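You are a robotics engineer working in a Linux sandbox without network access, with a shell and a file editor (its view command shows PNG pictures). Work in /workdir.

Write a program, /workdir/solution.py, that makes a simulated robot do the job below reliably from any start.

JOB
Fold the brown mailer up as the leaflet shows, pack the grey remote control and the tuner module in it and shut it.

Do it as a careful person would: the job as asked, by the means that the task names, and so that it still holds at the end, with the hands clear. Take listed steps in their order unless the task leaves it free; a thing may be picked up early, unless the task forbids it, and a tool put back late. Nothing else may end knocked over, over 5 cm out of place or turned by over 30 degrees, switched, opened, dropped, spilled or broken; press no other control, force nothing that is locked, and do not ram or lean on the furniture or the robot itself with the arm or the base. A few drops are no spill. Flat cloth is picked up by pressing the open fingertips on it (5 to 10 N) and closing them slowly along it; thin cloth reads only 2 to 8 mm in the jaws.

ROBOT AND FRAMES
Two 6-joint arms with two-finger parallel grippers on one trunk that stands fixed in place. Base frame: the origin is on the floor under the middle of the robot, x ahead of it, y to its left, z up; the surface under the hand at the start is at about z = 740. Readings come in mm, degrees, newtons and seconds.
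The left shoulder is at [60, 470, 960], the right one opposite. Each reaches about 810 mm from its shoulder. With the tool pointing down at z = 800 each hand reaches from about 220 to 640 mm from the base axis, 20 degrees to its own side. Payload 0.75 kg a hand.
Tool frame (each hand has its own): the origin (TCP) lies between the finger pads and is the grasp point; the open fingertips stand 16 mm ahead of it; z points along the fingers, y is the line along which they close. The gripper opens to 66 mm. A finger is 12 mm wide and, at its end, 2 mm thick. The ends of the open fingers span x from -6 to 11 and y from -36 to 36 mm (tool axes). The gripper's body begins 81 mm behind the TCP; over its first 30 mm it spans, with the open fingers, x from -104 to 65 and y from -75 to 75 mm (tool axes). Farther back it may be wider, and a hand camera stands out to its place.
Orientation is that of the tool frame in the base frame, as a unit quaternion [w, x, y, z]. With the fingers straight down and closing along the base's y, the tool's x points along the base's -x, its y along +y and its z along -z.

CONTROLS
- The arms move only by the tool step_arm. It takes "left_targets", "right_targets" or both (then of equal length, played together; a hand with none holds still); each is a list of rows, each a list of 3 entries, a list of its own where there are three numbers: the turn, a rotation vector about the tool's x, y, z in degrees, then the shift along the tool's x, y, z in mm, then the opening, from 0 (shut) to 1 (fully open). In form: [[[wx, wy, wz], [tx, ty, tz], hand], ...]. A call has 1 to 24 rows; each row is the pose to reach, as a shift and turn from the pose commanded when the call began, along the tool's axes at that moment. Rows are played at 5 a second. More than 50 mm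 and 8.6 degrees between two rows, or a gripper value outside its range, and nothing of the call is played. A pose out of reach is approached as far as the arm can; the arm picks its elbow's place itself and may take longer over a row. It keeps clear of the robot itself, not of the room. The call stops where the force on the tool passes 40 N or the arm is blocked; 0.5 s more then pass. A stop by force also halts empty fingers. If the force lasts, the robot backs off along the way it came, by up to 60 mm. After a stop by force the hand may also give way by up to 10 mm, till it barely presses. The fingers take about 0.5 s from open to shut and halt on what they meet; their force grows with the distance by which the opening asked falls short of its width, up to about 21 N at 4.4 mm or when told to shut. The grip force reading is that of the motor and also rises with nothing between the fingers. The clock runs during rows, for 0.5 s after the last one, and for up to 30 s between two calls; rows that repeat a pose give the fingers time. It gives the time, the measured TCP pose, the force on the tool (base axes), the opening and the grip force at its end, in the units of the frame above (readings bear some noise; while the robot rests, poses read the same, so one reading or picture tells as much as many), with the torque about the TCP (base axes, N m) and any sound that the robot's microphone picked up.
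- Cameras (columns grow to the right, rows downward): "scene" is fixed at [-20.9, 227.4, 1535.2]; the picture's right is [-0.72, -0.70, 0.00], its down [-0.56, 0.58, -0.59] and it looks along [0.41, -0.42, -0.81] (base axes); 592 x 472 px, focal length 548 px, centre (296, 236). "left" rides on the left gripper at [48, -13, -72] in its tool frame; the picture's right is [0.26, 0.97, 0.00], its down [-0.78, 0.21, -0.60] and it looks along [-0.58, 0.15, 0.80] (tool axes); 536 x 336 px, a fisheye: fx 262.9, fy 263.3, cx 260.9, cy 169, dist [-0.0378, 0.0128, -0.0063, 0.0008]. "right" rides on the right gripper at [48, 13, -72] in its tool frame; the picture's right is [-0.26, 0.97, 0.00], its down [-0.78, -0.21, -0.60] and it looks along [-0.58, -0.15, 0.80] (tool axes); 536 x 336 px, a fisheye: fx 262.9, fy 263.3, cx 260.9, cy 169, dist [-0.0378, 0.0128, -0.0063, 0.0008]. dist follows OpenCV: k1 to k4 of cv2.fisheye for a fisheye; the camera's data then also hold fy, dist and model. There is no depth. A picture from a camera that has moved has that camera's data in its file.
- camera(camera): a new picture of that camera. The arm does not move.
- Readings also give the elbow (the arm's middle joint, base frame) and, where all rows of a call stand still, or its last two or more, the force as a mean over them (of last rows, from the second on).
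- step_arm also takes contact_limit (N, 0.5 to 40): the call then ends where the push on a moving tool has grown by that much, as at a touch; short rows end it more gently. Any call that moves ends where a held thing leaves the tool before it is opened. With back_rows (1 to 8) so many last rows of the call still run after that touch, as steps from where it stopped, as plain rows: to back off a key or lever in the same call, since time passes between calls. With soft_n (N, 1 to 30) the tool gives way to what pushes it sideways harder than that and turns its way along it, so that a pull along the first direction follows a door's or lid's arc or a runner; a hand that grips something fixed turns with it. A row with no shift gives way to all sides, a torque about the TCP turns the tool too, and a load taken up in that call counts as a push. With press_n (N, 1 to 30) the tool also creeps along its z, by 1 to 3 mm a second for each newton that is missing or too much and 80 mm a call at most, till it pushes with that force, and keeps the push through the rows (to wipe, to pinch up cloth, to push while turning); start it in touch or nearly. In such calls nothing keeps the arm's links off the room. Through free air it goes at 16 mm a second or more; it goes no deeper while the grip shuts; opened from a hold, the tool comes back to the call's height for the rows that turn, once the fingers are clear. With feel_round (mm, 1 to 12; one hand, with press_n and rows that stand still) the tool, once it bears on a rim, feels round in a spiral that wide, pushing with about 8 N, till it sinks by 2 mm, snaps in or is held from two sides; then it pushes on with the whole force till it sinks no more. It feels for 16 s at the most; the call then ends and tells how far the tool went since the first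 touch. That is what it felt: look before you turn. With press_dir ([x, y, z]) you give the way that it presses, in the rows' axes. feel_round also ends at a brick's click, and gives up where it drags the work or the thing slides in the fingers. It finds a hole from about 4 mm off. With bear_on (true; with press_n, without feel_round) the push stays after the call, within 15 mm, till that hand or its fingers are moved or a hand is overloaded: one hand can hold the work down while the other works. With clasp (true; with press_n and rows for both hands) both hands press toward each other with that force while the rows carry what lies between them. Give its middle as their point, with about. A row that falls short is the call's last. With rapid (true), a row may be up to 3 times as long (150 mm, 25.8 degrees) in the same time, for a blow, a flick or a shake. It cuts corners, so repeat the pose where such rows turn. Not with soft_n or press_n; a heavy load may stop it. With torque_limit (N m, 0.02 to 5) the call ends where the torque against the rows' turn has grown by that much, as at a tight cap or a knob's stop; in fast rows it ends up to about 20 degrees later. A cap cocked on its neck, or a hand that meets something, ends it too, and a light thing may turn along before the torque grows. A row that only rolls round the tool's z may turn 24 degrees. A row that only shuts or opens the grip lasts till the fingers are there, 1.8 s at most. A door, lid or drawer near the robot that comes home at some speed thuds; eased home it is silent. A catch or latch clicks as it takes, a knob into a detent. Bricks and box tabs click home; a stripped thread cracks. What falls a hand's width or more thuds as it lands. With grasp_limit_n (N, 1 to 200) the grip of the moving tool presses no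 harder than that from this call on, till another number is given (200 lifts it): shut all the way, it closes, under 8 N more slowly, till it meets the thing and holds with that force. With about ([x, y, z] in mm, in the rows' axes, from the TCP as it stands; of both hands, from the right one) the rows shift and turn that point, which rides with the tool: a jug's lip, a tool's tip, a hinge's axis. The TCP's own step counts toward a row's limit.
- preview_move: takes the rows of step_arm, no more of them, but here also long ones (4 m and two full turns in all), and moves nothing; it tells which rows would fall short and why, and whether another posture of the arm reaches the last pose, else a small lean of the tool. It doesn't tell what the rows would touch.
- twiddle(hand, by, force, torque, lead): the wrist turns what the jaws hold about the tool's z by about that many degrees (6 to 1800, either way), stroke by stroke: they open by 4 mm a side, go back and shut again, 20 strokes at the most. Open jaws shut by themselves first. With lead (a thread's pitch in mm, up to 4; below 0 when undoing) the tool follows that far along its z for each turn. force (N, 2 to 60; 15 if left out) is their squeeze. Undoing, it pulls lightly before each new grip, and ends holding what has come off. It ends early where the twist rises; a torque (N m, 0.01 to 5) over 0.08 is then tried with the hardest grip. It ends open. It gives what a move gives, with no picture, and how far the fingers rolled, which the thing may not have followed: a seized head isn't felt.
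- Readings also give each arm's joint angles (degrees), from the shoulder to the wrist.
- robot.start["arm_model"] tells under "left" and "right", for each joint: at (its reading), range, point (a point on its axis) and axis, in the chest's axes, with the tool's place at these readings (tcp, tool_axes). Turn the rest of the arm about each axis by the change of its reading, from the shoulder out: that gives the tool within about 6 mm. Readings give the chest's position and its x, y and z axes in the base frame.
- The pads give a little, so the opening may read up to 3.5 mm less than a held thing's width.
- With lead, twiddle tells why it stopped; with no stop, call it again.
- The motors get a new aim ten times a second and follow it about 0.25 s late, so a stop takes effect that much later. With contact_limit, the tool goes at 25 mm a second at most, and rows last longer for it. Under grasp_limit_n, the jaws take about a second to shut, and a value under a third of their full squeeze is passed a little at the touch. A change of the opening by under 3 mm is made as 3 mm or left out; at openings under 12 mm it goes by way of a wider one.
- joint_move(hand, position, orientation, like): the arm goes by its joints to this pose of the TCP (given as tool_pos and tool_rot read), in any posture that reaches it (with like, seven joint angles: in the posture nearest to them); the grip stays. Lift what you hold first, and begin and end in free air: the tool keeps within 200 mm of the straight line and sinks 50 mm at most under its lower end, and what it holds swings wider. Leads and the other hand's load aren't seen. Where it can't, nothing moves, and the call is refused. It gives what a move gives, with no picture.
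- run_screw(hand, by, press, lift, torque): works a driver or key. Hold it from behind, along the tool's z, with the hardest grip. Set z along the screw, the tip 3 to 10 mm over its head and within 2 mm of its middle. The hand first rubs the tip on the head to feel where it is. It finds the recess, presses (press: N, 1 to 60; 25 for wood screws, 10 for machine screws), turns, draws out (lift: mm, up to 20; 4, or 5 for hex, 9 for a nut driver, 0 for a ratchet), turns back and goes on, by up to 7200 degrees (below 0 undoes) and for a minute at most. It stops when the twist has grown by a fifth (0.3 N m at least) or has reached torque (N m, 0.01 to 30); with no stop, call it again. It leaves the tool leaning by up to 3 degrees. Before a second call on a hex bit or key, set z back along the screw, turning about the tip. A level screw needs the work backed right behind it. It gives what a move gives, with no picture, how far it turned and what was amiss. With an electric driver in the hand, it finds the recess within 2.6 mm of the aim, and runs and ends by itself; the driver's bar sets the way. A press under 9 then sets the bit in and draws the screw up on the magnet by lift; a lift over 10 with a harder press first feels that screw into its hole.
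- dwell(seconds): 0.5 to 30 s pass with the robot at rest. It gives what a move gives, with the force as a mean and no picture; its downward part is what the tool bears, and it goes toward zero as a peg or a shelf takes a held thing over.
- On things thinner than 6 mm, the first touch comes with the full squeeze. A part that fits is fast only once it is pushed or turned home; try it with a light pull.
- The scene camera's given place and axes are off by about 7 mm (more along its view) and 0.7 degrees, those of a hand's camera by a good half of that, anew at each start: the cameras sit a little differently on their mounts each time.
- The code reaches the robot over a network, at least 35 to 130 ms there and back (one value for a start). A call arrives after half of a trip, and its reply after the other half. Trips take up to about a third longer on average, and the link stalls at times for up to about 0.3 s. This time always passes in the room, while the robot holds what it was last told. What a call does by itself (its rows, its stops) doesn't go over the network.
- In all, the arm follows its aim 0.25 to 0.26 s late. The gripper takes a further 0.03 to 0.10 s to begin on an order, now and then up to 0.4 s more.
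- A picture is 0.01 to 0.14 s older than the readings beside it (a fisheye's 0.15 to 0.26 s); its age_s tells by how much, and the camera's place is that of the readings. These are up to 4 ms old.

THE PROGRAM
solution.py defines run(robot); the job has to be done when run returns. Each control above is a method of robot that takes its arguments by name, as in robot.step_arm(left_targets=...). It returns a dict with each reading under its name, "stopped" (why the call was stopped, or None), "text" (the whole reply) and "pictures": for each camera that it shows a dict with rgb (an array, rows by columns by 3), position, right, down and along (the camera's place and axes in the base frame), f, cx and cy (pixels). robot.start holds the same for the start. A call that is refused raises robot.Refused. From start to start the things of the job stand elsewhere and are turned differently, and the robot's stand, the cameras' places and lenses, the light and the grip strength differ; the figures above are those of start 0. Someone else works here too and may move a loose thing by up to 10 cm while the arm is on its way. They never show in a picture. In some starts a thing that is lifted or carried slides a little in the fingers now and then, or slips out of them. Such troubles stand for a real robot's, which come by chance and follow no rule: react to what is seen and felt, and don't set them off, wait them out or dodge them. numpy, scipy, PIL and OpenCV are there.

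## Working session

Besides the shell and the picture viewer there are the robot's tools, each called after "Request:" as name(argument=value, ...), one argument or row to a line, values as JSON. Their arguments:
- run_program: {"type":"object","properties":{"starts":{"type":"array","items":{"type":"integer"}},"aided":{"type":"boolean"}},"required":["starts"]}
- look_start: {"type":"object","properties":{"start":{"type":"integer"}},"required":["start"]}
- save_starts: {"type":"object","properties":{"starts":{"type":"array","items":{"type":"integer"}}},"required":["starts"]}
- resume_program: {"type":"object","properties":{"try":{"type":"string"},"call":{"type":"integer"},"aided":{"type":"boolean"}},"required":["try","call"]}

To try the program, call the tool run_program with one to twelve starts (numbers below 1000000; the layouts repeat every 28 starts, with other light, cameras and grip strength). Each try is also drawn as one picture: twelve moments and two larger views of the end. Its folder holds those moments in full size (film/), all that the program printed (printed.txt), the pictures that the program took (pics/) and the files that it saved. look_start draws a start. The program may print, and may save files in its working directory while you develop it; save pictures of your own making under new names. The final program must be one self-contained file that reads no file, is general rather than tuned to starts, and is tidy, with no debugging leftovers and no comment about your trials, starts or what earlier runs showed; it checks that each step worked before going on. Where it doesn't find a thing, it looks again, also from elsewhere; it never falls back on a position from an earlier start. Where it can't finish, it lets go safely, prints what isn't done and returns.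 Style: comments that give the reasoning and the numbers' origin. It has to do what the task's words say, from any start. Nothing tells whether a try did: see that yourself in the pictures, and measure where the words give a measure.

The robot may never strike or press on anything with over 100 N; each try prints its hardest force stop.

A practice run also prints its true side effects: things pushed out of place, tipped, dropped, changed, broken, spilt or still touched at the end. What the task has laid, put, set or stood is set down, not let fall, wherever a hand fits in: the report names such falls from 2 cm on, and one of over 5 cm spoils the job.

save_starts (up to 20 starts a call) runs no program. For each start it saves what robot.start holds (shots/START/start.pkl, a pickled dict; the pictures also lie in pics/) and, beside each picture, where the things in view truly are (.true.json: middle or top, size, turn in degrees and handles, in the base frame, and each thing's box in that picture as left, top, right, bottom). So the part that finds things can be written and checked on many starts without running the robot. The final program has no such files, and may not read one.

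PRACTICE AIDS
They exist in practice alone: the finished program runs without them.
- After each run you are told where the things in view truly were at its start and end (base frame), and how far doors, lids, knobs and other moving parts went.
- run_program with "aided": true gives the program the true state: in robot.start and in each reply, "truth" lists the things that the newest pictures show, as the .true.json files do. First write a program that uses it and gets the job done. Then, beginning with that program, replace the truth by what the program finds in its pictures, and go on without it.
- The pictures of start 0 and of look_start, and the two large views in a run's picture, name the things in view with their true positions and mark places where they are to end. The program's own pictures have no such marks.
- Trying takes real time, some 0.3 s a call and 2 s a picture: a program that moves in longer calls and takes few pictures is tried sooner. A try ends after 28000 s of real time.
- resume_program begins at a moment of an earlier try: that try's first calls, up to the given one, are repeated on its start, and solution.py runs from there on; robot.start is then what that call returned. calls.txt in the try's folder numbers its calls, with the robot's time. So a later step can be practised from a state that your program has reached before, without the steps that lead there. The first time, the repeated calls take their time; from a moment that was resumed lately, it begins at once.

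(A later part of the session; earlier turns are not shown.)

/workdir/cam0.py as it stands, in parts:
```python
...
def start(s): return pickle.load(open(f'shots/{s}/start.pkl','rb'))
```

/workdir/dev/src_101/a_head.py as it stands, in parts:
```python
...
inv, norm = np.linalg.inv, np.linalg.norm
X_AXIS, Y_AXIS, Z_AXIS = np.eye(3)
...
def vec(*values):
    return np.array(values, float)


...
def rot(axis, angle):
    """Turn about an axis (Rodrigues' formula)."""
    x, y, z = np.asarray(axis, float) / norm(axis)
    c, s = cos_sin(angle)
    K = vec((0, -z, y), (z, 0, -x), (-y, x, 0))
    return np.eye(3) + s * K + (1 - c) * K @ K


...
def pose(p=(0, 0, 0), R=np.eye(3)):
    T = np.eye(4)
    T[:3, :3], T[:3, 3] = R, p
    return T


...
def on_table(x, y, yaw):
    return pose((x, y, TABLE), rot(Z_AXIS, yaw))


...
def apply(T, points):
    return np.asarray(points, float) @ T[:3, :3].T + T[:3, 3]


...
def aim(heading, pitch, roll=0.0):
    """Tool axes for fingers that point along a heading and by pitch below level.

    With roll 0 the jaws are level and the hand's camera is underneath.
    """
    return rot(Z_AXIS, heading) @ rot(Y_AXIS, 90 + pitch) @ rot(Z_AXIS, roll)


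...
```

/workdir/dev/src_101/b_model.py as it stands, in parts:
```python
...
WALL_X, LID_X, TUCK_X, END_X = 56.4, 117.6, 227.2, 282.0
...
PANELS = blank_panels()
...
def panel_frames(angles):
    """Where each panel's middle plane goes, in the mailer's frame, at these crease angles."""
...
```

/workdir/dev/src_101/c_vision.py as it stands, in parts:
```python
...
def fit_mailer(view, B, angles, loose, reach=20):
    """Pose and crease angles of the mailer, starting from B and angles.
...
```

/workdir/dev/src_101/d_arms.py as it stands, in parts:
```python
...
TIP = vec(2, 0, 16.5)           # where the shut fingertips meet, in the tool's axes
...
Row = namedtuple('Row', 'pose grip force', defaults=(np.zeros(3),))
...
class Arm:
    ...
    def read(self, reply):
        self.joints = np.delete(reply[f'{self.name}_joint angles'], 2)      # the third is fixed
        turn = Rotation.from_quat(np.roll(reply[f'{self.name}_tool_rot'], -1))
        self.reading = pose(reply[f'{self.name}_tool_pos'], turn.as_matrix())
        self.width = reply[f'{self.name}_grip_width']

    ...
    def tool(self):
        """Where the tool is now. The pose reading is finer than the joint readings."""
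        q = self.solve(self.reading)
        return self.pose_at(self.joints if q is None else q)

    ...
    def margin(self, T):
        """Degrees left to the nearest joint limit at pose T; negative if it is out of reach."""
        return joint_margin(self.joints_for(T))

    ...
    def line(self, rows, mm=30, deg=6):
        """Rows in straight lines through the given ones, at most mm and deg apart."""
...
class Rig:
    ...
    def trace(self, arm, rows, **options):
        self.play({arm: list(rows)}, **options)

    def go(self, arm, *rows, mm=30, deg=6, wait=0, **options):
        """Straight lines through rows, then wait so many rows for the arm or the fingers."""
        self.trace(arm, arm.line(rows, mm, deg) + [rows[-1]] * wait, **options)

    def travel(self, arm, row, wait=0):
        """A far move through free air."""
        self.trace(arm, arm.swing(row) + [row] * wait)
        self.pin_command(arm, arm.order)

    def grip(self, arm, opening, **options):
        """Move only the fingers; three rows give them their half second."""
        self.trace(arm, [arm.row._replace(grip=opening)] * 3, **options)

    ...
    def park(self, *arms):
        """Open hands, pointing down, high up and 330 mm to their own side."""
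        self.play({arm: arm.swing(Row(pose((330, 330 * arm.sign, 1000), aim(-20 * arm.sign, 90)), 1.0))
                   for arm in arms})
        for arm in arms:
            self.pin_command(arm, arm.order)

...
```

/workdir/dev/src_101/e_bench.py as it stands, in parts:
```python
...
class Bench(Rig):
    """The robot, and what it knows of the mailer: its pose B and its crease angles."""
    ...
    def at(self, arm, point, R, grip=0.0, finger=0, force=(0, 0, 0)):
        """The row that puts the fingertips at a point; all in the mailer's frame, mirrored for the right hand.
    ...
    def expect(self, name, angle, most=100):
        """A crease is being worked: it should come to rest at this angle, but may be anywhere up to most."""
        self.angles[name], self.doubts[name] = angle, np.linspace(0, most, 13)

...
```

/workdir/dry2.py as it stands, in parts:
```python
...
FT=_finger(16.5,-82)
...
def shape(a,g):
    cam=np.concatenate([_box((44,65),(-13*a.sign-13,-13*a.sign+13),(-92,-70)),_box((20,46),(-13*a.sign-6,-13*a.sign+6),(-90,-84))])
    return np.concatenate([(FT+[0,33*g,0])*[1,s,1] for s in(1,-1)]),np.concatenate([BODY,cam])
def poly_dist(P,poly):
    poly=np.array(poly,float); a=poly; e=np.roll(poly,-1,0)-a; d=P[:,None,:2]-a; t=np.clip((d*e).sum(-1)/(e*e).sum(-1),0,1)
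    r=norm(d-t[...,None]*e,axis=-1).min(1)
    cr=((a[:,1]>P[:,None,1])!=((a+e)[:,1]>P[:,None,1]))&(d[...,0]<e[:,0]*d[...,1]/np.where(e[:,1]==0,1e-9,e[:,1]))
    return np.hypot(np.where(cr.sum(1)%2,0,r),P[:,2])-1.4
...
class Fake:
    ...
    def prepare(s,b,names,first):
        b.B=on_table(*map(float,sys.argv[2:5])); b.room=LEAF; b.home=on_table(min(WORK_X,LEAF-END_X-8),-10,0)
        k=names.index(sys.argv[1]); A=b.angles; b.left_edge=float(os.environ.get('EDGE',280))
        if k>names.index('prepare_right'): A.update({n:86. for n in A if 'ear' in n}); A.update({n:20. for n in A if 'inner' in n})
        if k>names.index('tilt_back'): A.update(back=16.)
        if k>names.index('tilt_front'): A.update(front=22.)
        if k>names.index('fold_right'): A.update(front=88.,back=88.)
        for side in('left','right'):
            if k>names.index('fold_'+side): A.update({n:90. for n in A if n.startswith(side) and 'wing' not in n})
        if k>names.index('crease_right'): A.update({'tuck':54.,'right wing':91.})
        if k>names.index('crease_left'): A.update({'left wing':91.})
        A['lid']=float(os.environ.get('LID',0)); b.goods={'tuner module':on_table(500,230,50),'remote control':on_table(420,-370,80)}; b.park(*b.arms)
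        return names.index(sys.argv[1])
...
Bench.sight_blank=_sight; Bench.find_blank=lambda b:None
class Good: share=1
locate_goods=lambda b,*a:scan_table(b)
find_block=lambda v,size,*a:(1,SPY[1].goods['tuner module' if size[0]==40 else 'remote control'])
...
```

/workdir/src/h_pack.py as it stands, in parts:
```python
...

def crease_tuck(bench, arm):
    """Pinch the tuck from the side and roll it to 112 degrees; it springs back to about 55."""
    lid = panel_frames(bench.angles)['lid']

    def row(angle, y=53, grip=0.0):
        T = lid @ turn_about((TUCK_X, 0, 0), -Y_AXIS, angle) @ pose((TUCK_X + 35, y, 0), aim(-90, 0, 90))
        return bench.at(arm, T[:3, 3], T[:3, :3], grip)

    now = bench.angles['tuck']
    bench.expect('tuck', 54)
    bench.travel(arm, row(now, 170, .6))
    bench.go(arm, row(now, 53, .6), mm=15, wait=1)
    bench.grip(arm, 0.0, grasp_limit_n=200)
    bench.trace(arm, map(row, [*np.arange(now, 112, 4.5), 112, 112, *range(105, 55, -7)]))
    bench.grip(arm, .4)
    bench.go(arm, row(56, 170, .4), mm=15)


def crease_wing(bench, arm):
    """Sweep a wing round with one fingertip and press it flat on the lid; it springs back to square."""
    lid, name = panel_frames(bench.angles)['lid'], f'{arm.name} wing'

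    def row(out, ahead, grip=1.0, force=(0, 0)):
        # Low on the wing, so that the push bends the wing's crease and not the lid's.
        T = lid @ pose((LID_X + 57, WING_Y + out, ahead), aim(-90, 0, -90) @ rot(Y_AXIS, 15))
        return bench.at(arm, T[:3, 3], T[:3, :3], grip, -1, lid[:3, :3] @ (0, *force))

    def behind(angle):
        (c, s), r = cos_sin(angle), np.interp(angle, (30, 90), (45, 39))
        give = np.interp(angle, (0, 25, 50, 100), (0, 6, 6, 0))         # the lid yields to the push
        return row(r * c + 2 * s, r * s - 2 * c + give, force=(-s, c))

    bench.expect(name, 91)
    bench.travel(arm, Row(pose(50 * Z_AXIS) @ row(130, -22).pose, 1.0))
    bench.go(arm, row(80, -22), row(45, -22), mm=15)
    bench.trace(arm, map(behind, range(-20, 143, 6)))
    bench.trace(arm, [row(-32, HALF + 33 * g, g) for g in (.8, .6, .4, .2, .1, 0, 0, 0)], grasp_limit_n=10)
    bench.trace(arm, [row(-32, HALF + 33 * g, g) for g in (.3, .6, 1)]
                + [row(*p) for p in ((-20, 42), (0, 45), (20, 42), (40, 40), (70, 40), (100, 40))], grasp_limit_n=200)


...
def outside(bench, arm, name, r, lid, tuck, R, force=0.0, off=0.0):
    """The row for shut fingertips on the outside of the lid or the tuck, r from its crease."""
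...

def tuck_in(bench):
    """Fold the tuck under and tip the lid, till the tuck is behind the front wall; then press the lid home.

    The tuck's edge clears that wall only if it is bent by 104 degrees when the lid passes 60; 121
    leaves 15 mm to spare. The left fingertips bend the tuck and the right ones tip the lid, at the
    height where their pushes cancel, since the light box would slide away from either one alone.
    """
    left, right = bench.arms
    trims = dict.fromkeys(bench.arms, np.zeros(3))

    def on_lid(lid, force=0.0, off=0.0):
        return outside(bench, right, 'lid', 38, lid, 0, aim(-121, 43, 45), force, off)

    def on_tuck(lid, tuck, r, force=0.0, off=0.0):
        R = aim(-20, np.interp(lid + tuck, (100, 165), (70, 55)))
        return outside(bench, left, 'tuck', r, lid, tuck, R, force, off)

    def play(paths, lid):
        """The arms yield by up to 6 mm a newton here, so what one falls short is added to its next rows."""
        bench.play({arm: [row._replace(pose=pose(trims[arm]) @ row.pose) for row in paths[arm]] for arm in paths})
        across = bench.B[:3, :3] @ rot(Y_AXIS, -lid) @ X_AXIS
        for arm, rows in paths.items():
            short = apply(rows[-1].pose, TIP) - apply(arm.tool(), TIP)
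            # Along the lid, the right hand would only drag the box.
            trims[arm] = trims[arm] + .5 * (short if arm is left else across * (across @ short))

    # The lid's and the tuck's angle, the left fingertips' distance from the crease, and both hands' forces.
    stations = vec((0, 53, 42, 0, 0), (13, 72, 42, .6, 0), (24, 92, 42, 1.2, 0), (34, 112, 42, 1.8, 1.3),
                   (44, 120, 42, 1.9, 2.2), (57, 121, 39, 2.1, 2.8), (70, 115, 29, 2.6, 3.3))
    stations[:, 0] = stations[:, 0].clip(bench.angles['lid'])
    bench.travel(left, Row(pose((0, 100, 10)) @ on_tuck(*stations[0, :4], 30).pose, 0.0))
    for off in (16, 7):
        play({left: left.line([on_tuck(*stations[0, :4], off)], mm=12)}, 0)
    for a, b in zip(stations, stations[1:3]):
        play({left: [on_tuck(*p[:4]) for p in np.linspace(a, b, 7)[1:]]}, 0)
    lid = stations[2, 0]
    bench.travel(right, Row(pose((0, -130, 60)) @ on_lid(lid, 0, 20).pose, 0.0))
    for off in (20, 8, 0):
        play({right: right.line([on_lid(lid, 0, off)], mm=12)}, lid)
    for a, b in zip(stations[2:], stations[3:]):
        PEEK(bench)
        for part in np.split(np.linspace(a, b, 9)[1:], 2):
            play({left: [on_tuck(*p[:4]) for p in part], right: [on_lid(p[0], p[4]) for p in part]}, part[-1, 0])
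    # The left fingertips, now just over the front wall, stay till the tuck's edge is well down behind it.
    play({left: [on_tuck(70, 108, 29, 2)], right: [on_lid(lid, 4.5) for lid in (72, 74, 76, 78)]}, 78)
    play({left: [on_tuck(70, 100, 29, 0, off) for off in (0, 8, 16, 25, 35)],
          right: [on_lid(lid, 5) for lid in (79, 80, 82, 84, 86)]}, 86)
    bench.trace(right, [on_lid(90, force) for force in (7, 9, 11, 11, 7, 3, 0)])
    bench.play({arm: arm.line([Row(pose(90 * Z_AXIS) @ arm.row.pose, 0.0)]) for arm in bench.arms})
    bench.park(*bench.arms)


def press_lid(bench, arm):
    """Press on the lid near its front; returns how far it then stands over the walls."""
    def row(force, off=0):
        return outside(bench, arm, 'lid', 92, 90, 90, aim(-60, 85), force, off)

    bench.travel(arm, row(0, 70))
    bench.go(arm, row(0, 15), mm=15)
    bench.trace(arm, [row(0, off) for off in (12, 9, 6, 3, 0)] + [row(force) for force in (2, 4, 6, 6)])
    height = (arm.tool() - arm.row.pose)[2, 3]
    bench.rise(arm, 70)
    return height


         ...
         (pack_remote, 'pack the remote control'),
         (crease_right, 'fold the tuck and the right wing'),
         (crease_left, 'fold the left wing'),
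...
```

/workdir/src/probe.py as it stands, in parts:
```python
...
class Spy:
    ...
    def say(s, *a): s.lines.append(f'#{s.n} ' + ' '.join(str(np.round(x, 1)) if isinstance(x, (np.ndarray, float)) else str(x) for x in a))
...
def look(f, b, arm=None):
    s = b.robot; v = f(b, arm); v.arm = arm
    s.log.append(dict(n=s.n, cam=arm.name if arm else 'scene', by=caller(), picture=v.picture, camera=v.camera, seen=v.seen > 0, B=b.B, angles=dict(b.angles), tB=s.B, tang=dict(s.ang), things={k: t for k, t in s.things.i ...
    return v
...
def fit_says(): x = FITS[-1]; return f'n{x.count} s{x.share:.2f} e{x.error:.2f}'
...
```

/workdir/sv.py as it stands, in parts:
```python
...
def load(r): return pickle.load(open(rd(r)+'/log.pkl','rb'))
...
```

View /workdir/v/a.png

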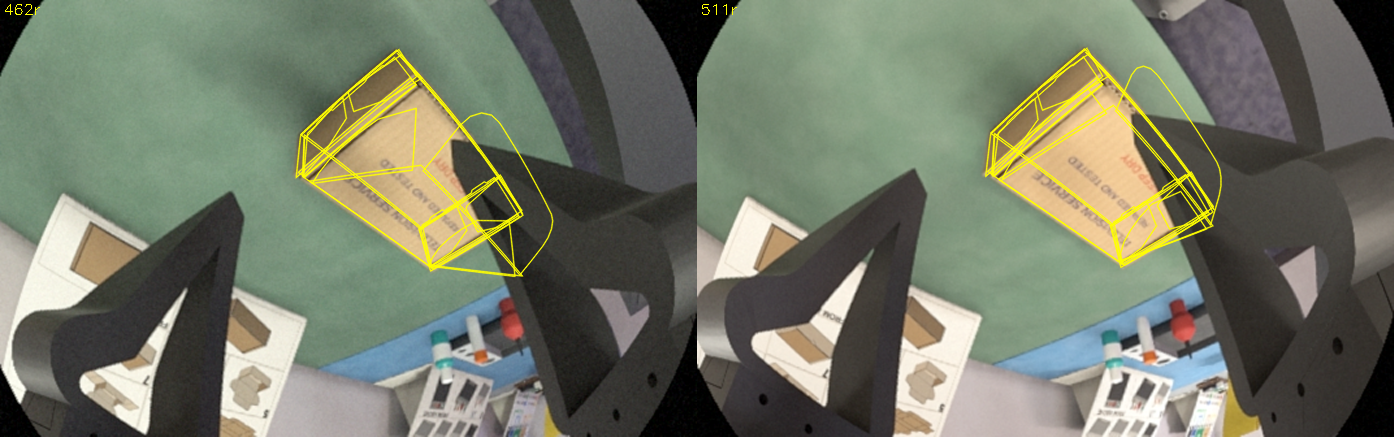

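```bash
cd /workdir && python3 - <<'E'
import re
p='src/h_pack.py'; s=open(p).read()
a=s.index('def crease_tuck'); b=s.index('def crease_wing')
s=s[:a]+'''def crease_tuck(bench, arm):
    """Pinch the tuck from the side and roll it to 127 degrees; it springs back to about 64.

    Much more would slacken the tuck, whose spring is what holds the shut lid down.
    """
    def row(angle, y=53, grip=0.0):
        # The lid is drawn back meanwhile, so that the tuck's edge misses the hand that holds the tray.
        lid = np.interp(angle, (70, 127), (bench.angles['lid'], -12))
        T = panel_frames({**bench.angles, 'lid': lid, 'tuck': angle})['tuck']
        T = T @ pose((TUCK_X + 35, y, 0), aim(-90, 0, 90))
        return bench.at(arm, T[:3, 3], T[:3, :3], grip)

    now = bench.angles['tuck']
    bench.expect('tuck', 64)
    bench.travel(arm, row(now, 170, .6))
    bench.go(arm, row(now, 53, .6), mm=15, wait=1)
    bench.grip(arm, 0.0, grasp_limit_n=200)
    bench.trace(arm, map(row, [*np.arange(now, 127, 4.5), 127, 127, *range(120, 65, -6)]))
    bench.grip(arm, .4)
    bench.go(arm, row(66, 170, .4), mm=15)


'''+s[b:]
a=s.index('def tuck_in'); b=s.index('def press_lid')
s=s[:a]+'''def tuck_in(bench):
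    """Fold the tuck under and tip the lid, till the tuck is behind the front wall; then press the lid home.

    The tuck's edge clears that wall only if it is bent by 104 degrees when the lid passes 60; 120
    leaves 15 mm to spare. The left fingertips bend the tuck and the right ones tip the lid, at the
    height where their pushes cancel, since the light box would slide away from either one alone.
    """
    left, right = bench.arms
    lever = 48                  # of the right fingertips, from the lid's crease
    slid, trims = np.zeros(3), {arm: np.zeros(3) for arm in bench.arms}

    def on_lid(lid, force=0.0, off=0.0):
        return outside(bench, right, 'lid', lever, lid, 0, aim(-121, 43, 45), force, off)

    def on_tuck(lid, tuck, r, force=0.0, off=0.0):
        R = aim(-20, np.interp(lid + tuck, (100, 165), (70, 55)))
        row = outside(bench, left, 'tuck', r, lid, tuck, R, force, off)
        return row._replace(pose=pose(slid) @ row.pose)

    def play(paths):
        """The arms yield by up to 6 mm a newton here, so half of what the left falls short is added to its rows."""
        bench.play({arm: [row._replace(pose=pose(trims[arm]) @ row.pose) for row in paths[arm]] for arm in paths})
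        if left in paths:
            trims[left] += .5 * (apply(paths[left][-1].pose, TIP) - apply(left.tool(), TIP))

    def correct(lid, tuck):
        """By the left camera: the left hand follows the box if it slides, and the right keeps the lid to its plan."""
        view, B, angles = bench.look(left), pose(slid) @ bench.B, {**bench.angles, 'lid': lid, 'tuck': tuck}
        for _ in range(2):
            B, angles, fit = fit_mailer(view, B, angles, {'lid': 10, 'tuck': 10})
        NOTE(bench, B, angles, fit, trims)
        if fit.count > 40 and fit.share > .6:
            slid[:] = (B - bench.B)[:3, 3].clip(-20, 20)
            behind = np.radians(np.clip(lid - angles['lid'], -12, 12))
            trims[right] -= .6 * lever * behind * bench.B[:3, :3] @ rot(Y_AXIS, -lid) @ X_AXIS

    # The lid's and the tuck's angle, the left fingertips' distance from the crease, and the forces of
    # both hands that balance the creases' springs (1.9 and 1.5 N mm a degree).
    stations = vec((0, 64, 40, 0, 0), (14, 83, 40, .6, 0), (20, 100, 40, 1.1, .1), (24, 107, 40, 1.3, .5),
                   (28, 114, 40, 1.5, .9), (35, 117, 40, 1.6, 1.2), (42, 120, 40, 1.7, 1.5),
                   (50, 120, 39, 1.8, 1.7), (57, 120, 38, 1.9, 1.9), (63, 120, 35, 2, 2.2), (70, 114, 28, 2.2, 2.3))
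    stations[:, 0] = stations[:, 0].clip(bench.angles['lid'])
    bench.travel(left, Row(pose((0, 100, 10)) @ on_tuck(*stations[0, :4], 30).pose, 0.0))
    for off in (16, 7):
        play({left: left.line([on_tuck(*stations[0, :4], off)], mm=12)})
    for a, b in zip(stations, stations[1:3]):
        play({left: [on_tuck(*p[:4]) for p in np.linspace(a, b, 7)[1:]]})
    lid = stations[2, 0]
    bench.travel(right, Row(pose((0, -130, 60)) @ on_lid(lid, 0, 28).pose, 0.0))
    for off in (28, 12, 0):
        play({right: right.line([on_lid(lid, 0, off)], mm=12)})
    for a, b in zip(stations[2:], stations[3:]):
        if a[0] < 45:       # later the lid's edge hardly shows against the box
            correct(*a[:2])
        part = np.linspace(a, b, 5)[1:]
        play({left: [on_tuck(*p[:4]) for p in part], right: [on_lid(p[0], p[4]) for p in part]})
    # The left fingertips, now just over the front wall, stay till the tuck's edge is well down behind it.
    play({left: [on_tuck(70, 108, 28, 1.5)], right: [on_lid(lid, 3) for lid in (72, 74, 76, 78)]})
    play({left: [on_tuck(70, 100, 28, 0, off) for off in (0, 8, 16, 25, 35)],
          right: [on_lid(lid, 4) for lid in (79, 80, 82, 84, 86)]})
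    bench.trace(right, [on_lid(90, force) for force in (6, 8, 10, 10, 7, 3, 0)])
    bench.play({arm: arm.line([Row(pose(90 * Z_AXIS) @ arm.row.pose, 0.0)]) for arm in bench.arms})
    bench.park(*bench.arms)


'''+s[b:]
open(p,'w').write(s)
E
cat > src/extra.py <<'E'
STRICT = True
def NOTE(b, B, A, fit, trims):
    s = b.robot; s.log and s.log[-1].update(fitB=B, fit=A)
    s.say('SEEN lid %.0f/%.0f tuck %.0f/%.0f' % (A['lid'], s.ang.get('lid', 0), A['tuck'], s.ang.get('tuck', 0)), 'slid', (B - b.B)[:2, 3], 'off', off(s, B), fit_says(), 'trims', *trims.values())
_check = check_lid
def check_lid(b):
    for sight in ((0,170,120,-90,55,0),(-20,170,150,-90,65,0),(-70,150,190,-60,80,0)):
        with suppress(Trouble): b.travel(b.right, b.at(b.right, sight[:3], aim(*sight[3:]), 1.0), wait=1); b.look(b.right)
    _check(b)
E
sed -i "s/A.update({'tuck':54./A.update({'tuck':64./" dry2.py
cat >> dry2.py <<'E'
E
tail -12 dry2.py
cat > /tmp/clr9.py <<'E'
import sys,itertools; sys.argv=['x']
src=open('/workdir/dry2.py').read(); exec(src[:src.index('LEAF=')])
st=pickle.load(open('/workdir/shots/0/start.pkl','rb'))
class R: start=st
b=Bench(R); ang={n:90 for n in b.angles}
f0,body0=shape(b.right,0); sh0=f0[np.tile(FT[:,2],2)<5][::2]; body0=body0[::3]
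for h,p,ro in ((-121,43,45),(-124,43,45),(-124,43,70),(-124,43,90),(-124,36,90),(-124,48,90),(-124,43,20),(-124,43,0),(-127,43,60)):
    out=[]
    for lid,tuck,l in((14,100,14),(20,100,20),(30,114,30),(45,120,45),(60,120,60),(88,90,88)):
        ang.update(lid=lid,tuck=tuck); F=panel_frames(ang); m=99
        for x,y in((345,0),(380,0),(345,-45),(380,-45)):
            b.B=on_table(x,y,0); r=outside(b,b.right,'lid',48,max(l,20),0,aim(h,p,ro)); m=min(m,b.right.margin(r.pose))
        r=outside(b,b.right,'lid',48,l,0,aim(h,p,ro)); T=inv(b.B)@r.pose; d=[min(poly_dist(apply(inv(F[k])@T,P),PANELS[k][3]).min() for k in('lid','tuck','right wing','right outer','back')) for P in(body0,sh0)]
        out.append('%d:m%d b%d s%.1f'%(lid,m,d[0],d[1]))
    print(h,p,ro,' | '.join(out))
E
./mk.sh && python3 /tmp/clr9.py
```

```text
    if name=='tuck': b.angles['tuck']=tuck
    return _out(b,arm,name,r,lid,tuck,R,0.,off)
if os.environ.get('AGAIN'):
    _ls=lock_side
    def lock_side(b,arm):
        b.angles.update({arm.name+' outer':50.,arm.name+' top':45.,arm.name+' inner':62.}); _ls(b,arm)
_init=Bench.__init__
def _i(b,r): _init(b,r); SPY.append(b)
Bench.__init__=_i
RESUME=None; STRICT=True; UNTIL=os.environ.get('UNTIL','')
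if __name__=='__main__':
    os.makedirs('/tmp/dry',exist_ok=True); os.chdir('/tmp/dry'); f=Fake(pickle.load(open('/workdir/shots/%s/start.pkl'%os.environ.get('S',10),'rb'))); run(f); print(f.calls,'calls',f.rows/5+f.calls*.6,'s')
-121 43 45 14:m17 b27 s0.7 | 20:m17 b32 s1.5 | 30:m18 b37 s2.7 | 45:m17 b41 s4.4 | 60:m15 b45 s5.4 | 88:m12 b28 s3.2
-124 43 45 14:m14 b30 s1.4 | 20:m14 b36 s2.1 | 30:m16 b40 s3.3 | 45:m16 b44 s4.8 | 60:m14 b47 s5.8 | 88:m11 b30 s3.2
-124 43 70 14:m-4 b29 s2.9 | 20:m-4 b35 s3.3 | 30:m-3 b45 s4.0 | 45:m-4 b50 s4.8 | 60:m-3 b42 s5.3 | 88:m-4 b21 s3.4
-124 43 90 14:m5 b31 s2.4 | 20:m5 b37 s3.6 | 30:m6 b45 s5.3 | 45:m8 b52 s5.4 | 60:m10 b42 s5.3 | 88:m13 b21 s3.8
-124 36 90 14:m10 b33 s3.0 | 20:m10 b38 s4.2 | 30:m11 b46 s4.6 | 45:m13 b43 s4.5 | 60:m15 b31 s4.0 | 88:m16 b13 s2.2
-124 48 90 14:m2 b30 s1.9 | 20:m2 b37 s3.2 | 30:m3 b45 s5.3 | 45:m4 b53 s6.1 | 60:m6 b51 s6.1 | 88:m9 b29 s4.9
-124 43 20 14:m14 b21 s0.8 | 20:m14 b23 s1.8 | 30:m16 b29 s3.4 | 45:m18 b37 s5.2 | 60:m19 b42 s5.2 | 88:m18 b20 s4.0
-124 43 0 14:m15 b14 s1.2 | 20:m15 b16 s2.4 | 30:m16 b25 s3.8 | 45:m18 b36 s4.8 | 60:m18 b38 s5.2 | 88:m17 b18 s5.2
-127 43 60 14:m3 b32 s2.8 | 20:m3 b38 s3.4 | 30:m2 b49 s4.2 | 45:m1 b50 s5.2 | 60:m0 b42 s5.8 | 88:m-3 b24 s3.2
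```

```bash
cd /workdir && sed -i 's/aim(-121, 43, 45)/aim(-124, 43, 45)/' src/h_pack.py && python3 - <<'E'
p='dry2.py'; s=open(p).read()
s=s.replace("class Good: share=1\n","class Good: share=1; count=100\nfit_mailer=lambda v,B,A,l:(B,A,Good)\nNOTE=lambda *a:None\n")
open(p,'w').write(s)
E
./mk.sh && python3 dry2.py crease_right 400 0 0 | cut -c1-200; ./mk.sh "" 101_start48 pack_remote
```

```text
   slide_tray:3 ['crease_left'] rbody rwin:-4
   tuck_in:58 ['shut_lid'] ldeck:-2
ok
88 calls 205.8 s
#445 MARK pack_remote t 920.7 real 381 
```

Request:
resume_program(
  try="101_start48",
  call=445,
  aided=true,
)

```text
start 48: the program ran to its end; ended at 1145 s after 107 calls; force stops 0; side effects: none; picture: runs/104_start48/film.png
truly, at the start (base frame, mm): brown mailer middle [378.0, -158.0, 741.0], turned -57.0 degrees; grey remote control middle [566.0, -400.0, 749.0], turned 11.0 degrees; brown mailer inside top [381.0, -156.0, 743.0], turned -57.0 degrees; tuner module middle [533.0, 161.0, 748.0], turned 36.0 degrees; brown mailer left back ear middle [387.0, -15.0, 741.0], turned to 0.0 degrees (shut 90.0, open 0.0); brown mailer left wall top middle [292.0, -26.0, 741.0], turned to 0.0 degrees (shut 90.0, open 0.0); brown mailer left outer wall middle [310.0, -54.0, 741.0], turned to -0.0 degrees (shut 90.0, open 0.0); brown mailer left inner wall middle [274.0, 2.0, 741.0], turned to 0.0 degrees (shut 90.0, open 0.0); brown mailer left lid wing middle [466.0, 24.0, 741.0], turned to 0.0 degrees (shut 90.0, open 0.0); brown mailer back wall middle [451.0, -111.0, 741.0], turned to -0.0 degrees (shut 90.0, open 0.0); brown mailer left front ear middle [243.0, -109.0, 741.0], turned to -0.0 degrees (shut 90.0, open 0.0);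 brown mailer lid middle [522.0, -64.0, 741.0], turned to -0.0 degrees (shut 90.0, open 0.0); brown mailer right inner wall middle [482.0, -318.0, 741.0], turned to 0.0 degrees (shut 90.0, open 0.0); brown mailer right wall top middle [464.0, -290.0, 741.0], turned to 0.0 degrees (shut 90.0, open 0.0); brown mailer front wall middle [305.0, -205.0, 741.0], turned to 0.0 degrees (shut 90.0, open 0.0); brown mailer right front ear middle [369.0, -301.0, 741.0], turned to -0.0 degrees (shut 90.0, open 0.0)
truly, at the end (base frame, mm): brown mailer middle [378.0, -49.0, 741.0], turned -94.0 degrees; grey remote control middle [406.0, -46.0, 752.0], turned -4.0 degrees; brown mailer inside top [382.0, -49.0, 743.0], turned -94.0 degrees; tuner module middle [348.0, -44.0, 751.0], turned -5.0 degrees; brown mailer right wall top middle [371.0, -139.0, 802.0], turned to 91.1 degrees (shut 90.0, open 0.0); swab tube middle [525.0, 327.0, 785.0], turned -90.0 degrees; brown mailer right outer wall middle [371.0, -142.0, 772.0], turned to 89.5 degrees (shut 90.0, open 0.0); brown mailer right lid wing middle [372.0, -130.0, 778.0], turned to 91.7 degrees (shut 90.0, open 0.0); brown mailer right inner wall middle [372.0, -135.0, 772.0], turned to 88.2 degrees (shut 90.0, open 0.0); screen cleaner middle [600.0, 327.0, 792.0], turned -90.0 degrees; brown mailer lid middle [378.0, -49.0, 800.0], turned to 91.2 degrees (shut 90.0, open 0.0); caddy middle [480.0, 483.0, 754.0], turned -90.0 degrees; brown mailer left wall top middle [384.0, 41.0, 802.0], turned to 91.5 degrees (shut 90.0, open 0.0); brown mailer front wall middle [321.0, -45.0, 772.0], turned to 89.1 degrees (shut 90.0, open 0.0); brown mailer tuck flap middle [324.0, -45.0, 771.0], turned to 88.4 degrees (shut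 90.0, open 0.0); brown mailer left outer wall middle [385.0, 45.0, 772.0], turned to 89.6 degrees (shut 90.0, open 0.0)
truly, parts that move: brown mailer left back ear turns from 90 (shut) to 0 (open) degrees: 0 at the start, 0 to 159.3 on the way, 89.5 at the end; brown mailer left wall top turns from 90 (shut) to 0 (open) degrees: 0 at the start, 0 to 92.6 on the way, 91.5 at the end; brown mailer left outer wall turns from 90 (shut) to 0 (open) degrees: -0 at the start, -0 to 90.4 on the way, 89.6 at the end; brown mailer left inner wall turns from 90 (shut) to 0 (open) degrees: 0 at the start, 0 to 110.1 on the way, 87.8 at the end; brown mailer left lid wing turns from 90 (shut) to 0 (open) degrees: 0 at the start, 0 to 172 on the way, 93.4 at the end; brown mailer back wall turns from 90 (shut) to 0 (open) degrees: -0 at the start, -0 to 91.3 on the way, 91.3 at the end; brown mailer left front ear turns from 90 (shut) to 0 (open) degrees: -0 at the start, -0 to 161.2 on the way, 89.5 at the end; brown mailer lid turns from 90 (shut) to 0 (open) degrees: -0 at the start, -3.5 to 91.2 on the way, 91.2 at the end
ok
```

```bash
cd /workdir && cat rs.sh; ./rs.sh 1 'crease_tuck|tuck_in|SEEN|SURVEY|press_lid|TROUB' | cut -c1-190
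```

```text
#!/bin/bash
# rs.sh N [grep pattern]: say.txt of the last N runs (headline lines only unless a pattern is given)
cd /workdir
for d in $(ls -d runs/* | tail -${1:-1}); do echo "== $d"; if [ -n "$2" ]; then grep -E "$2" $d/say.txt; else grep -vE '^#[0-9]+ \. ' $d/say.txt; fi | cut -c1-${W:-170}; done
== runs/104_start48
#447 SURVEY hold_front:2 l True n222 s0.88 e0.23 B [368.  -8.   3.] off [-0.8  1.6  0.3] lfear=82/90
#454 SURVEY crease_lid:4 r True n218 s0.74 e0.29 B [363.  -1.  -0.] off [-1.1  0.6 -0.4] lfear=82/90 rbear=83/90
#456 . crease_tuck:14 r [ 60.5 171.3 206.6] e [ 0  1 -1] F [ 2 -1  2] w 40.0 o 8 
#457 . crease_tuck:15 r [ 58.9  51.9 208.1] e [-2 -1  1] F [-5  3  3] w 40.0 o 7 
#458 . crease_tuck:16 r [ 60.8  51.8 208.1] e [ 0 -1  1] F [-5  3  2] w 2.0 o 6  B[363  -1   0]
#460 . crease_tuck:17 r [ 25.2  49.3 187.3] e [-3 -4  0] F [ 5 -7  0] w 2.0 o 3 tuck=65 B[364   1   0]
#461 . crease_tuck:18 r [ 24.9  49.2 187.1] e [-3 -4  0] F [-1  0  0] w 26.0 o 3 tuck=60
#462 . crease_tuck:19 r [ 28.6 170.8 186.9] e [1 1 0] F [ 5 -3 -5] w 26.0 o 3 
#475 SURVEY crease_lid:11 l True n222 s1.00 e0.26 B [363.   4.   0.] off [-0.9  2.   0.4] tuck=65/60 lfear=83/90 rbear=83/90 rwin=92/92
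#478 SURVEY hold_front:2 r True n198 s0.95 e0.25 B [363.   2.   0.] off [-0.7  0.3  0.3] tuck=66/60 lfear=83/90 rbear=83/90
#485 SURVEY crease_lid:4 l True n192 s0.65 e0.20 B [357. -31.   1.] off [-1.1  1.6  0.1] tuck=78/60 lfear=83/90 rbear=83/90
#498 SURVEY crease_lid:11 r True n212 s1.00 e0.21 B [361. -38.  -1.] off [-0.4  0.8  0. ] tuck=79/60 lfear=83/90 lwin=92/94 rbear=82/90
#501 SURVEY shut_lid:5 l True n256 s0.82 e0.16 B [362. -39.  -1.] off [0.5 0.3 0.2] front=85/90 tuck=85/60 lfear=82/90 rbear=82/90
#503 . tuck_in:42 l [ 37.7  98.6 230.8] e [-1 -1  1] F [-6  8 -1] w 0.0 o 4 
#504 . tuck_in:44 l [ 33.8   0.1 208.9] e [0 0 2] F [-8 14 -4] w 0.0 o 3 
#505 . tuck_in:44 l [ 31.2  -0.2 193.5] e [ 2  0 -5] F [ 11 -18   2] w 0.0 o 4 
#506 . tuck_in:46 l [  1.   -0.8 168.7] e [ 8  3 -1] F [  8 -13   4] w 0.0 o 3 back=91 lid=13 tuck=86
#507 . tuck_in:46 l [-21.2  -2.  148.6] e [ 5 -1  3] F [  5 -11   3] w 0.0 o 3 lid=26 tuck=94 B[360 -41  -1]
#509 . tuck_in:48 r [ 75.5 128.9 176.7] e [1 0 1] F [-9  3  0] w 0.0 o 9 
#510 . tuck_in:50 r [ 72.1  -2.5 117. ] e [-1 -1  1] F [-10   7   2] w 0.0 o 8 tuck=92
#511 . tuck_in:50 r [ 56.9  -2.3 105.8] e [-1 -1 -5] F [12 -8 -3] w 0.0 o 7 
#512 . tuck_in:50 r [ 46.3  -1.6 101.9] e [ 0  0 -4] F [12 -7 -3] w 0.0 o 7 
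#513 SEEN lid 29/26 tuck 90/91 slid [-0.9  0.1] off [0.6 2.4 0. ] n89 s0.91 e0.42 trims [-4.6 -0.3 -0.7] [0. 0. 0.]
#514 . tuck_in:55 l [-27.2  -2.1 138.2] e [ 3 -2  4] F [  3 -11   3] w 0.0 o 13 lid=32 tuck=103
#514 . tuck_in:55 r [ 44.4  -2.4 101.4] e [-3 -1 -5] F [11 -7 -4] w 0.0 o 11 
#515 SEEN lid 34/32 tuck 101/103 slid [-0.9  0. ] off [-0.4  2.3  0.2] n92 s0.91 e0.48 trims [-3.7  0.7 -2.3] [ 4.  -0.1  1.5]
#516 . tuck_in:55 l [-25.3   0.3 126.9] e [5 0 3] F [  3 -11   2] w 0.0 o 8 lid=36 B[372 -39  -1]
#516 . tuck_in:55 r [ 44.3  -3.3 103.6] e [-5 -2 -4] F [ 7 -4 -2] w 0.0 o 11 
#517 SEEN lid 38/36 tuck 102/104 slid [10.7  1.9] off [ 0.2  2.2 -0.4] n104 s0.88 e0.43 trims [-4.5  0.5 -2.7] [ 8.5 -0.1  3.4]
#518 . tuck_in:55 l [-20.3   1.3 117.7] e [ 5 -1  6] F [-1 -3  5] w 0.0 o 12 lid=40 tuck=106 B[382 -40  -3]
#518 . tuck_in:55 r [ 44.4  -3.  104.3] e [-4 -1 -2] F [11 -5 -2] w 0.0 o 6 
#519 SEEN lid 42/40 tuck 113/106 slid [19.9  1. ] off [-0.7  2.2  0. ] n66 s0.54 e0.69 trims [-4.8  0.7 -4.2] [13.  -0.2  5.8]
#520 . tuck_in:55 l [-24.8   1.5 104.5] e [ 5 -1  5] F [-2 -2  5] w 0.0 o 14 lid=47 tuck=108
#520 . tuck_in:55 r [40.3 -2.9 99.6] e [-3 -1 -4] F [12 -8 -2] w 0.0 o 5 
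#521 SEEN lid 57/47 tuck 120/108 slid [21.6  1.5] off [-0.   2.8 -0.1] n77 s0.80 e0.38 trims [-4.8  0.8 -4.7] [13.  -0.2  5.8]
#522 . tuck_in:55 l [-22.2   0.6  90.6] e [ 3 -2  4] F [-3 -2  5] w 0.0 o 12 tuck=116 B[385 -41  -3]
#522 . tuck_in:55 r [ 42.7  -1.9 100.8] e [-1  0 -2] F [11 -7  0] w 0.0 o 5 
#523 . tuck_in:55 l [-22.3   1.8  80.6] e [ 6 -1  3] F [-3 -1  3] w 0.0 o 13 lid=52 tuck=119 B[384 -43  -3]
#523 . tuck_in:55 r [37.1  1.1 96.9] e [ 2  3 -4] F [12 -7 -2] w 0.0 o 4 
#524 . tuck_in:55 l [-24.2   2.4  74.2] e [6 0 4] F [-2 -2  3] w 0.0 o 14 lid=56 B[383 -46  -4]
#524 . tuck_in:55 r [32.3  3.9 94.8] e [ 5  6 -5] F [13 -7 -2] w 0.0 o 3 
#525 . tuck_in:55 l [-27.4   2.6  69.1] e [9 1 4] F [-1 -1  3] w 0.0 o 8 lid=62 tuck=117
#525 . tuck_in:55 r [29.8  3.8 90.1] e [ 5  5 -4] F [ 8 -3  2] w 0.0 o 3 
#526 . tuck_in:57 l [-36.    1.2  68. ] e [5 0 3] F [-1 -4  0] w 0.0 o 6 lid=69 tuck=105
#526 . tuck_in:57 r [26.6  3.8 85. ] e [ 4  5 -3] F [ 3 -1  6] w 0.0 o 4 
#527 . tuck_in:58 l [-78.    1.2  68.2] e [ 1  0 -4] F [  3 -10  -5] w 0.0 o 6 lid=82 tuck=96 B[381 -46  -4]
#527 . tuck_in:58 r [22.6  4.2 74.2] e [ 1  6 -7] F [ 4 -2  5] w 0.0 o 11 
#528 . tuck_in:60 r [ 6.2 -2.5 72.8] e [ 2 -1  5] F [ 1 -1  0] w 0.0 o 10 lid=91 tuck=88 B[378 -48  -4]
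#529 . tuck_in:61 l [-77.7   2.1 157.8] e [ 1  1 -4] F [ 0 -2 -5] w 0.0 o 4 
#529 . tuck_in:61 r [  3.4  -1.4 154.8] e [-1  0 -3] F [ 0  0 -5] w 0.0 o 5 
#531 . tuck_in:62 l [-37.3 369.1 243. ] e [ 1  0 -1] F [ 6 -3  1] w 65.7 o 6 
#531 . tuck_in:62 r [-28.9 292.3 244. ] e [1 0 0] F [ 6 -3  2] w 65.9 o 6 
#539 SURVEY check_lid:3 r True n262 s1.00 e0.17 B [378. -47.  -4.] off [-0.4  0.9 -0.3] lid=108/91 tuck=65/88 lfear=82/90
#540 . press_lid:5 r [-34.   -3.6 135.3] e [-1  1  1] F [-4  9 -1] w 0.0 o 3 
#541 . press_lid:6 r [-32.7  -5.1  80.9] e [0 0 1] F [ 1 -2  3] w 0.0 o 3 
#542 . press_lid:7 r [-33.7  -3.3  61.2] e [-1  1 -3] F [-1  4  5] w 0.0 o 3 
#543 . press_lid:9 r [-32.1  -3.9 131. ] e [ 1  1 -4] F [ 0  1 -4] w 0.0 o 2 
#551 SURVEY check_lid:3 r True n224 s0.88 e0.13 B [377. -48.  -4.] off [-0.6  1.2 -0.2] lid=78/91 tuck=60/88 lfear=82/90
```

```bash
cd /workdir && cat lidfit.py | cut -c1-260; grep -n "ang\[0\]=" lidsim3.py lidsim2.py | cut -c1-220
```

```text
from lidsim3 import *
old=split([(0,53,44,7,0,0,50,60,0,0,0,.6),(10,70,44,0,.6,.15,50,40,0,0,0,.6),(20,85,43,0,1.1,.27,50,20,0,0,0,.6),(20,85,43,0,1.1,.27,50,-1.5,.5,0,.6,0),(32,101,41,0,1.6,.4,50,-1.5,1.3,0,.6,.6),(44,111,38,0,2,.5,50,-1.5,2.4,0,.6,.6),(53,114,36,0,2.2,.55,50,-1.5
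new=split([(0,53,37,7,0,0,26,60,0,0,0,.6),(13,73,37,0,.9,0,26,40,0,0,0,.6),(26,91,37,0,1.8,0,26,20,0,0,0,.6),(26,91,37,0,1.8,0,26,0,1.5,0,0,0),(35,104,37,0,2.5,0,26,0,2.8,0,0,.6),(44,115,37,0,2.8,0,26,0,4,0,0,.6),(53,122,37,0,3,0,26,0,4.8,0,0,.6),(61,122,36,0,
def parse(d,n):
    st={'lid':0,'tuck':52}; rows={}; x0=None; B=None; txt=open(f'runs/{d}/say.txt').read().split('\n')
    for l in txt:
        m=re.search(r' B\[\s*(\d+)',l)
        if m: B=int(m[1])
        m=re.search(r'SURVEY shut_lid.* B \[\s*(\d+).*off \[\s*(-?[\d.]+)',l)
        if m and x0 is None: x0=B=int(m[1])-float(m[2])
        if 'TROUBLE' in l and x0: break
        m=re.match(r'#(\d+) \. tuck_in:\d+ (.) \[(.*?)\] e \[(.*?)\]',l)
        if not m: continue
        for k in st:
            v=re.search(rf' {k}=(\d+)',l)
            if v: st[k]=int(v[1])
        e=list(map(int,m[4].split())); r=rows.setdefault(int(m[1]),np.full(7,np.nan)); r[:3]=st['lid'],st['tuck'],B-x0; r[[3,4] if m[2]=='l' else [5,6]]=e[0],e[2]
    R=list(rows.values()); return np.array(R[3:5]+R[7:])[:n]
runs=[(f'101_start{s}',old) for s in(36,46,48,52,56,57)]+[('096_start30',old),('099_start43',old),('102_start52',new)]
D=[parse(d,len(p)-1) for d,p in runs]; sg=np.array([2,3,2,2.5,2.5,2.5,2.5])
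g=np.random.default_rng(0); n=160
gm=np.log([2.5,1.6,.25,.4,1,1.1,3]); gs=np.array([.4,.4,.5,.3,.25,.3,.4]); g0,s0=gm.copy(),gs.copy(); em=np.zeros((len(runs),4)); es=np.full_like(em,2.5)
for it in range(22):
    G=gm+gs*g.normal(size=(n,7)); G[0]=gm; E=em[:,None]+es[:,None]*g.normal(size=(len(runs),n,4)); E[:,0]=em; cost=np.zeros((len(runs),n)); TR={}
    for des in(old,new):
        ix=[i for i,r in enumerate(runs) if r[1] is des]; e=np.concatenate(E[ix]); tr=sim(des,np.tile(np.exp(G),(len(ix),1)),[e[:,:2],e[:,2:]],steps=350)['tr']
        for j,i in enumerate(ix): TR[i]=t=tr[:,j*n:(j+1)*n,:7]; z=((t-D[i][:,None])/sg)**2; cost[i]=np.nansum(4*np.log1p(z/4),(0,2))+((E[i]/3)**2).sum(1)
    el=np.argsort(cost.sum(0)+(((G-g0)/s0)**2).sum(1))[:24]; gm=G[el].mean(0); gs=.6*gs+.4*G[el].std(0)
    for i in range(len(runs)): el=np.argsort(cost[i])[:24]; em[i]=E[i][el].mean(0); es[i]=.6*es[i]+.4*E[i][el].std(0)
    if it%7==0: print(it,np.exp(gm),cost[:,0].round())
print(em.round(1))
for i in(3,8): print(np.c_[D[i],TR[i][:,0]].round())
lidsim3.py:37:            ang[0]=np.minimum(ang[0]+.1*M[0]/125**2,1.59); ang[1]=ang[1]+.1*M[1]/50**2
lidsim2.py:39:            ang[0]=ang[0]+.08*M[0]/125**2; ang[1]=ang[1]+.08*M[1]/50**2
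```

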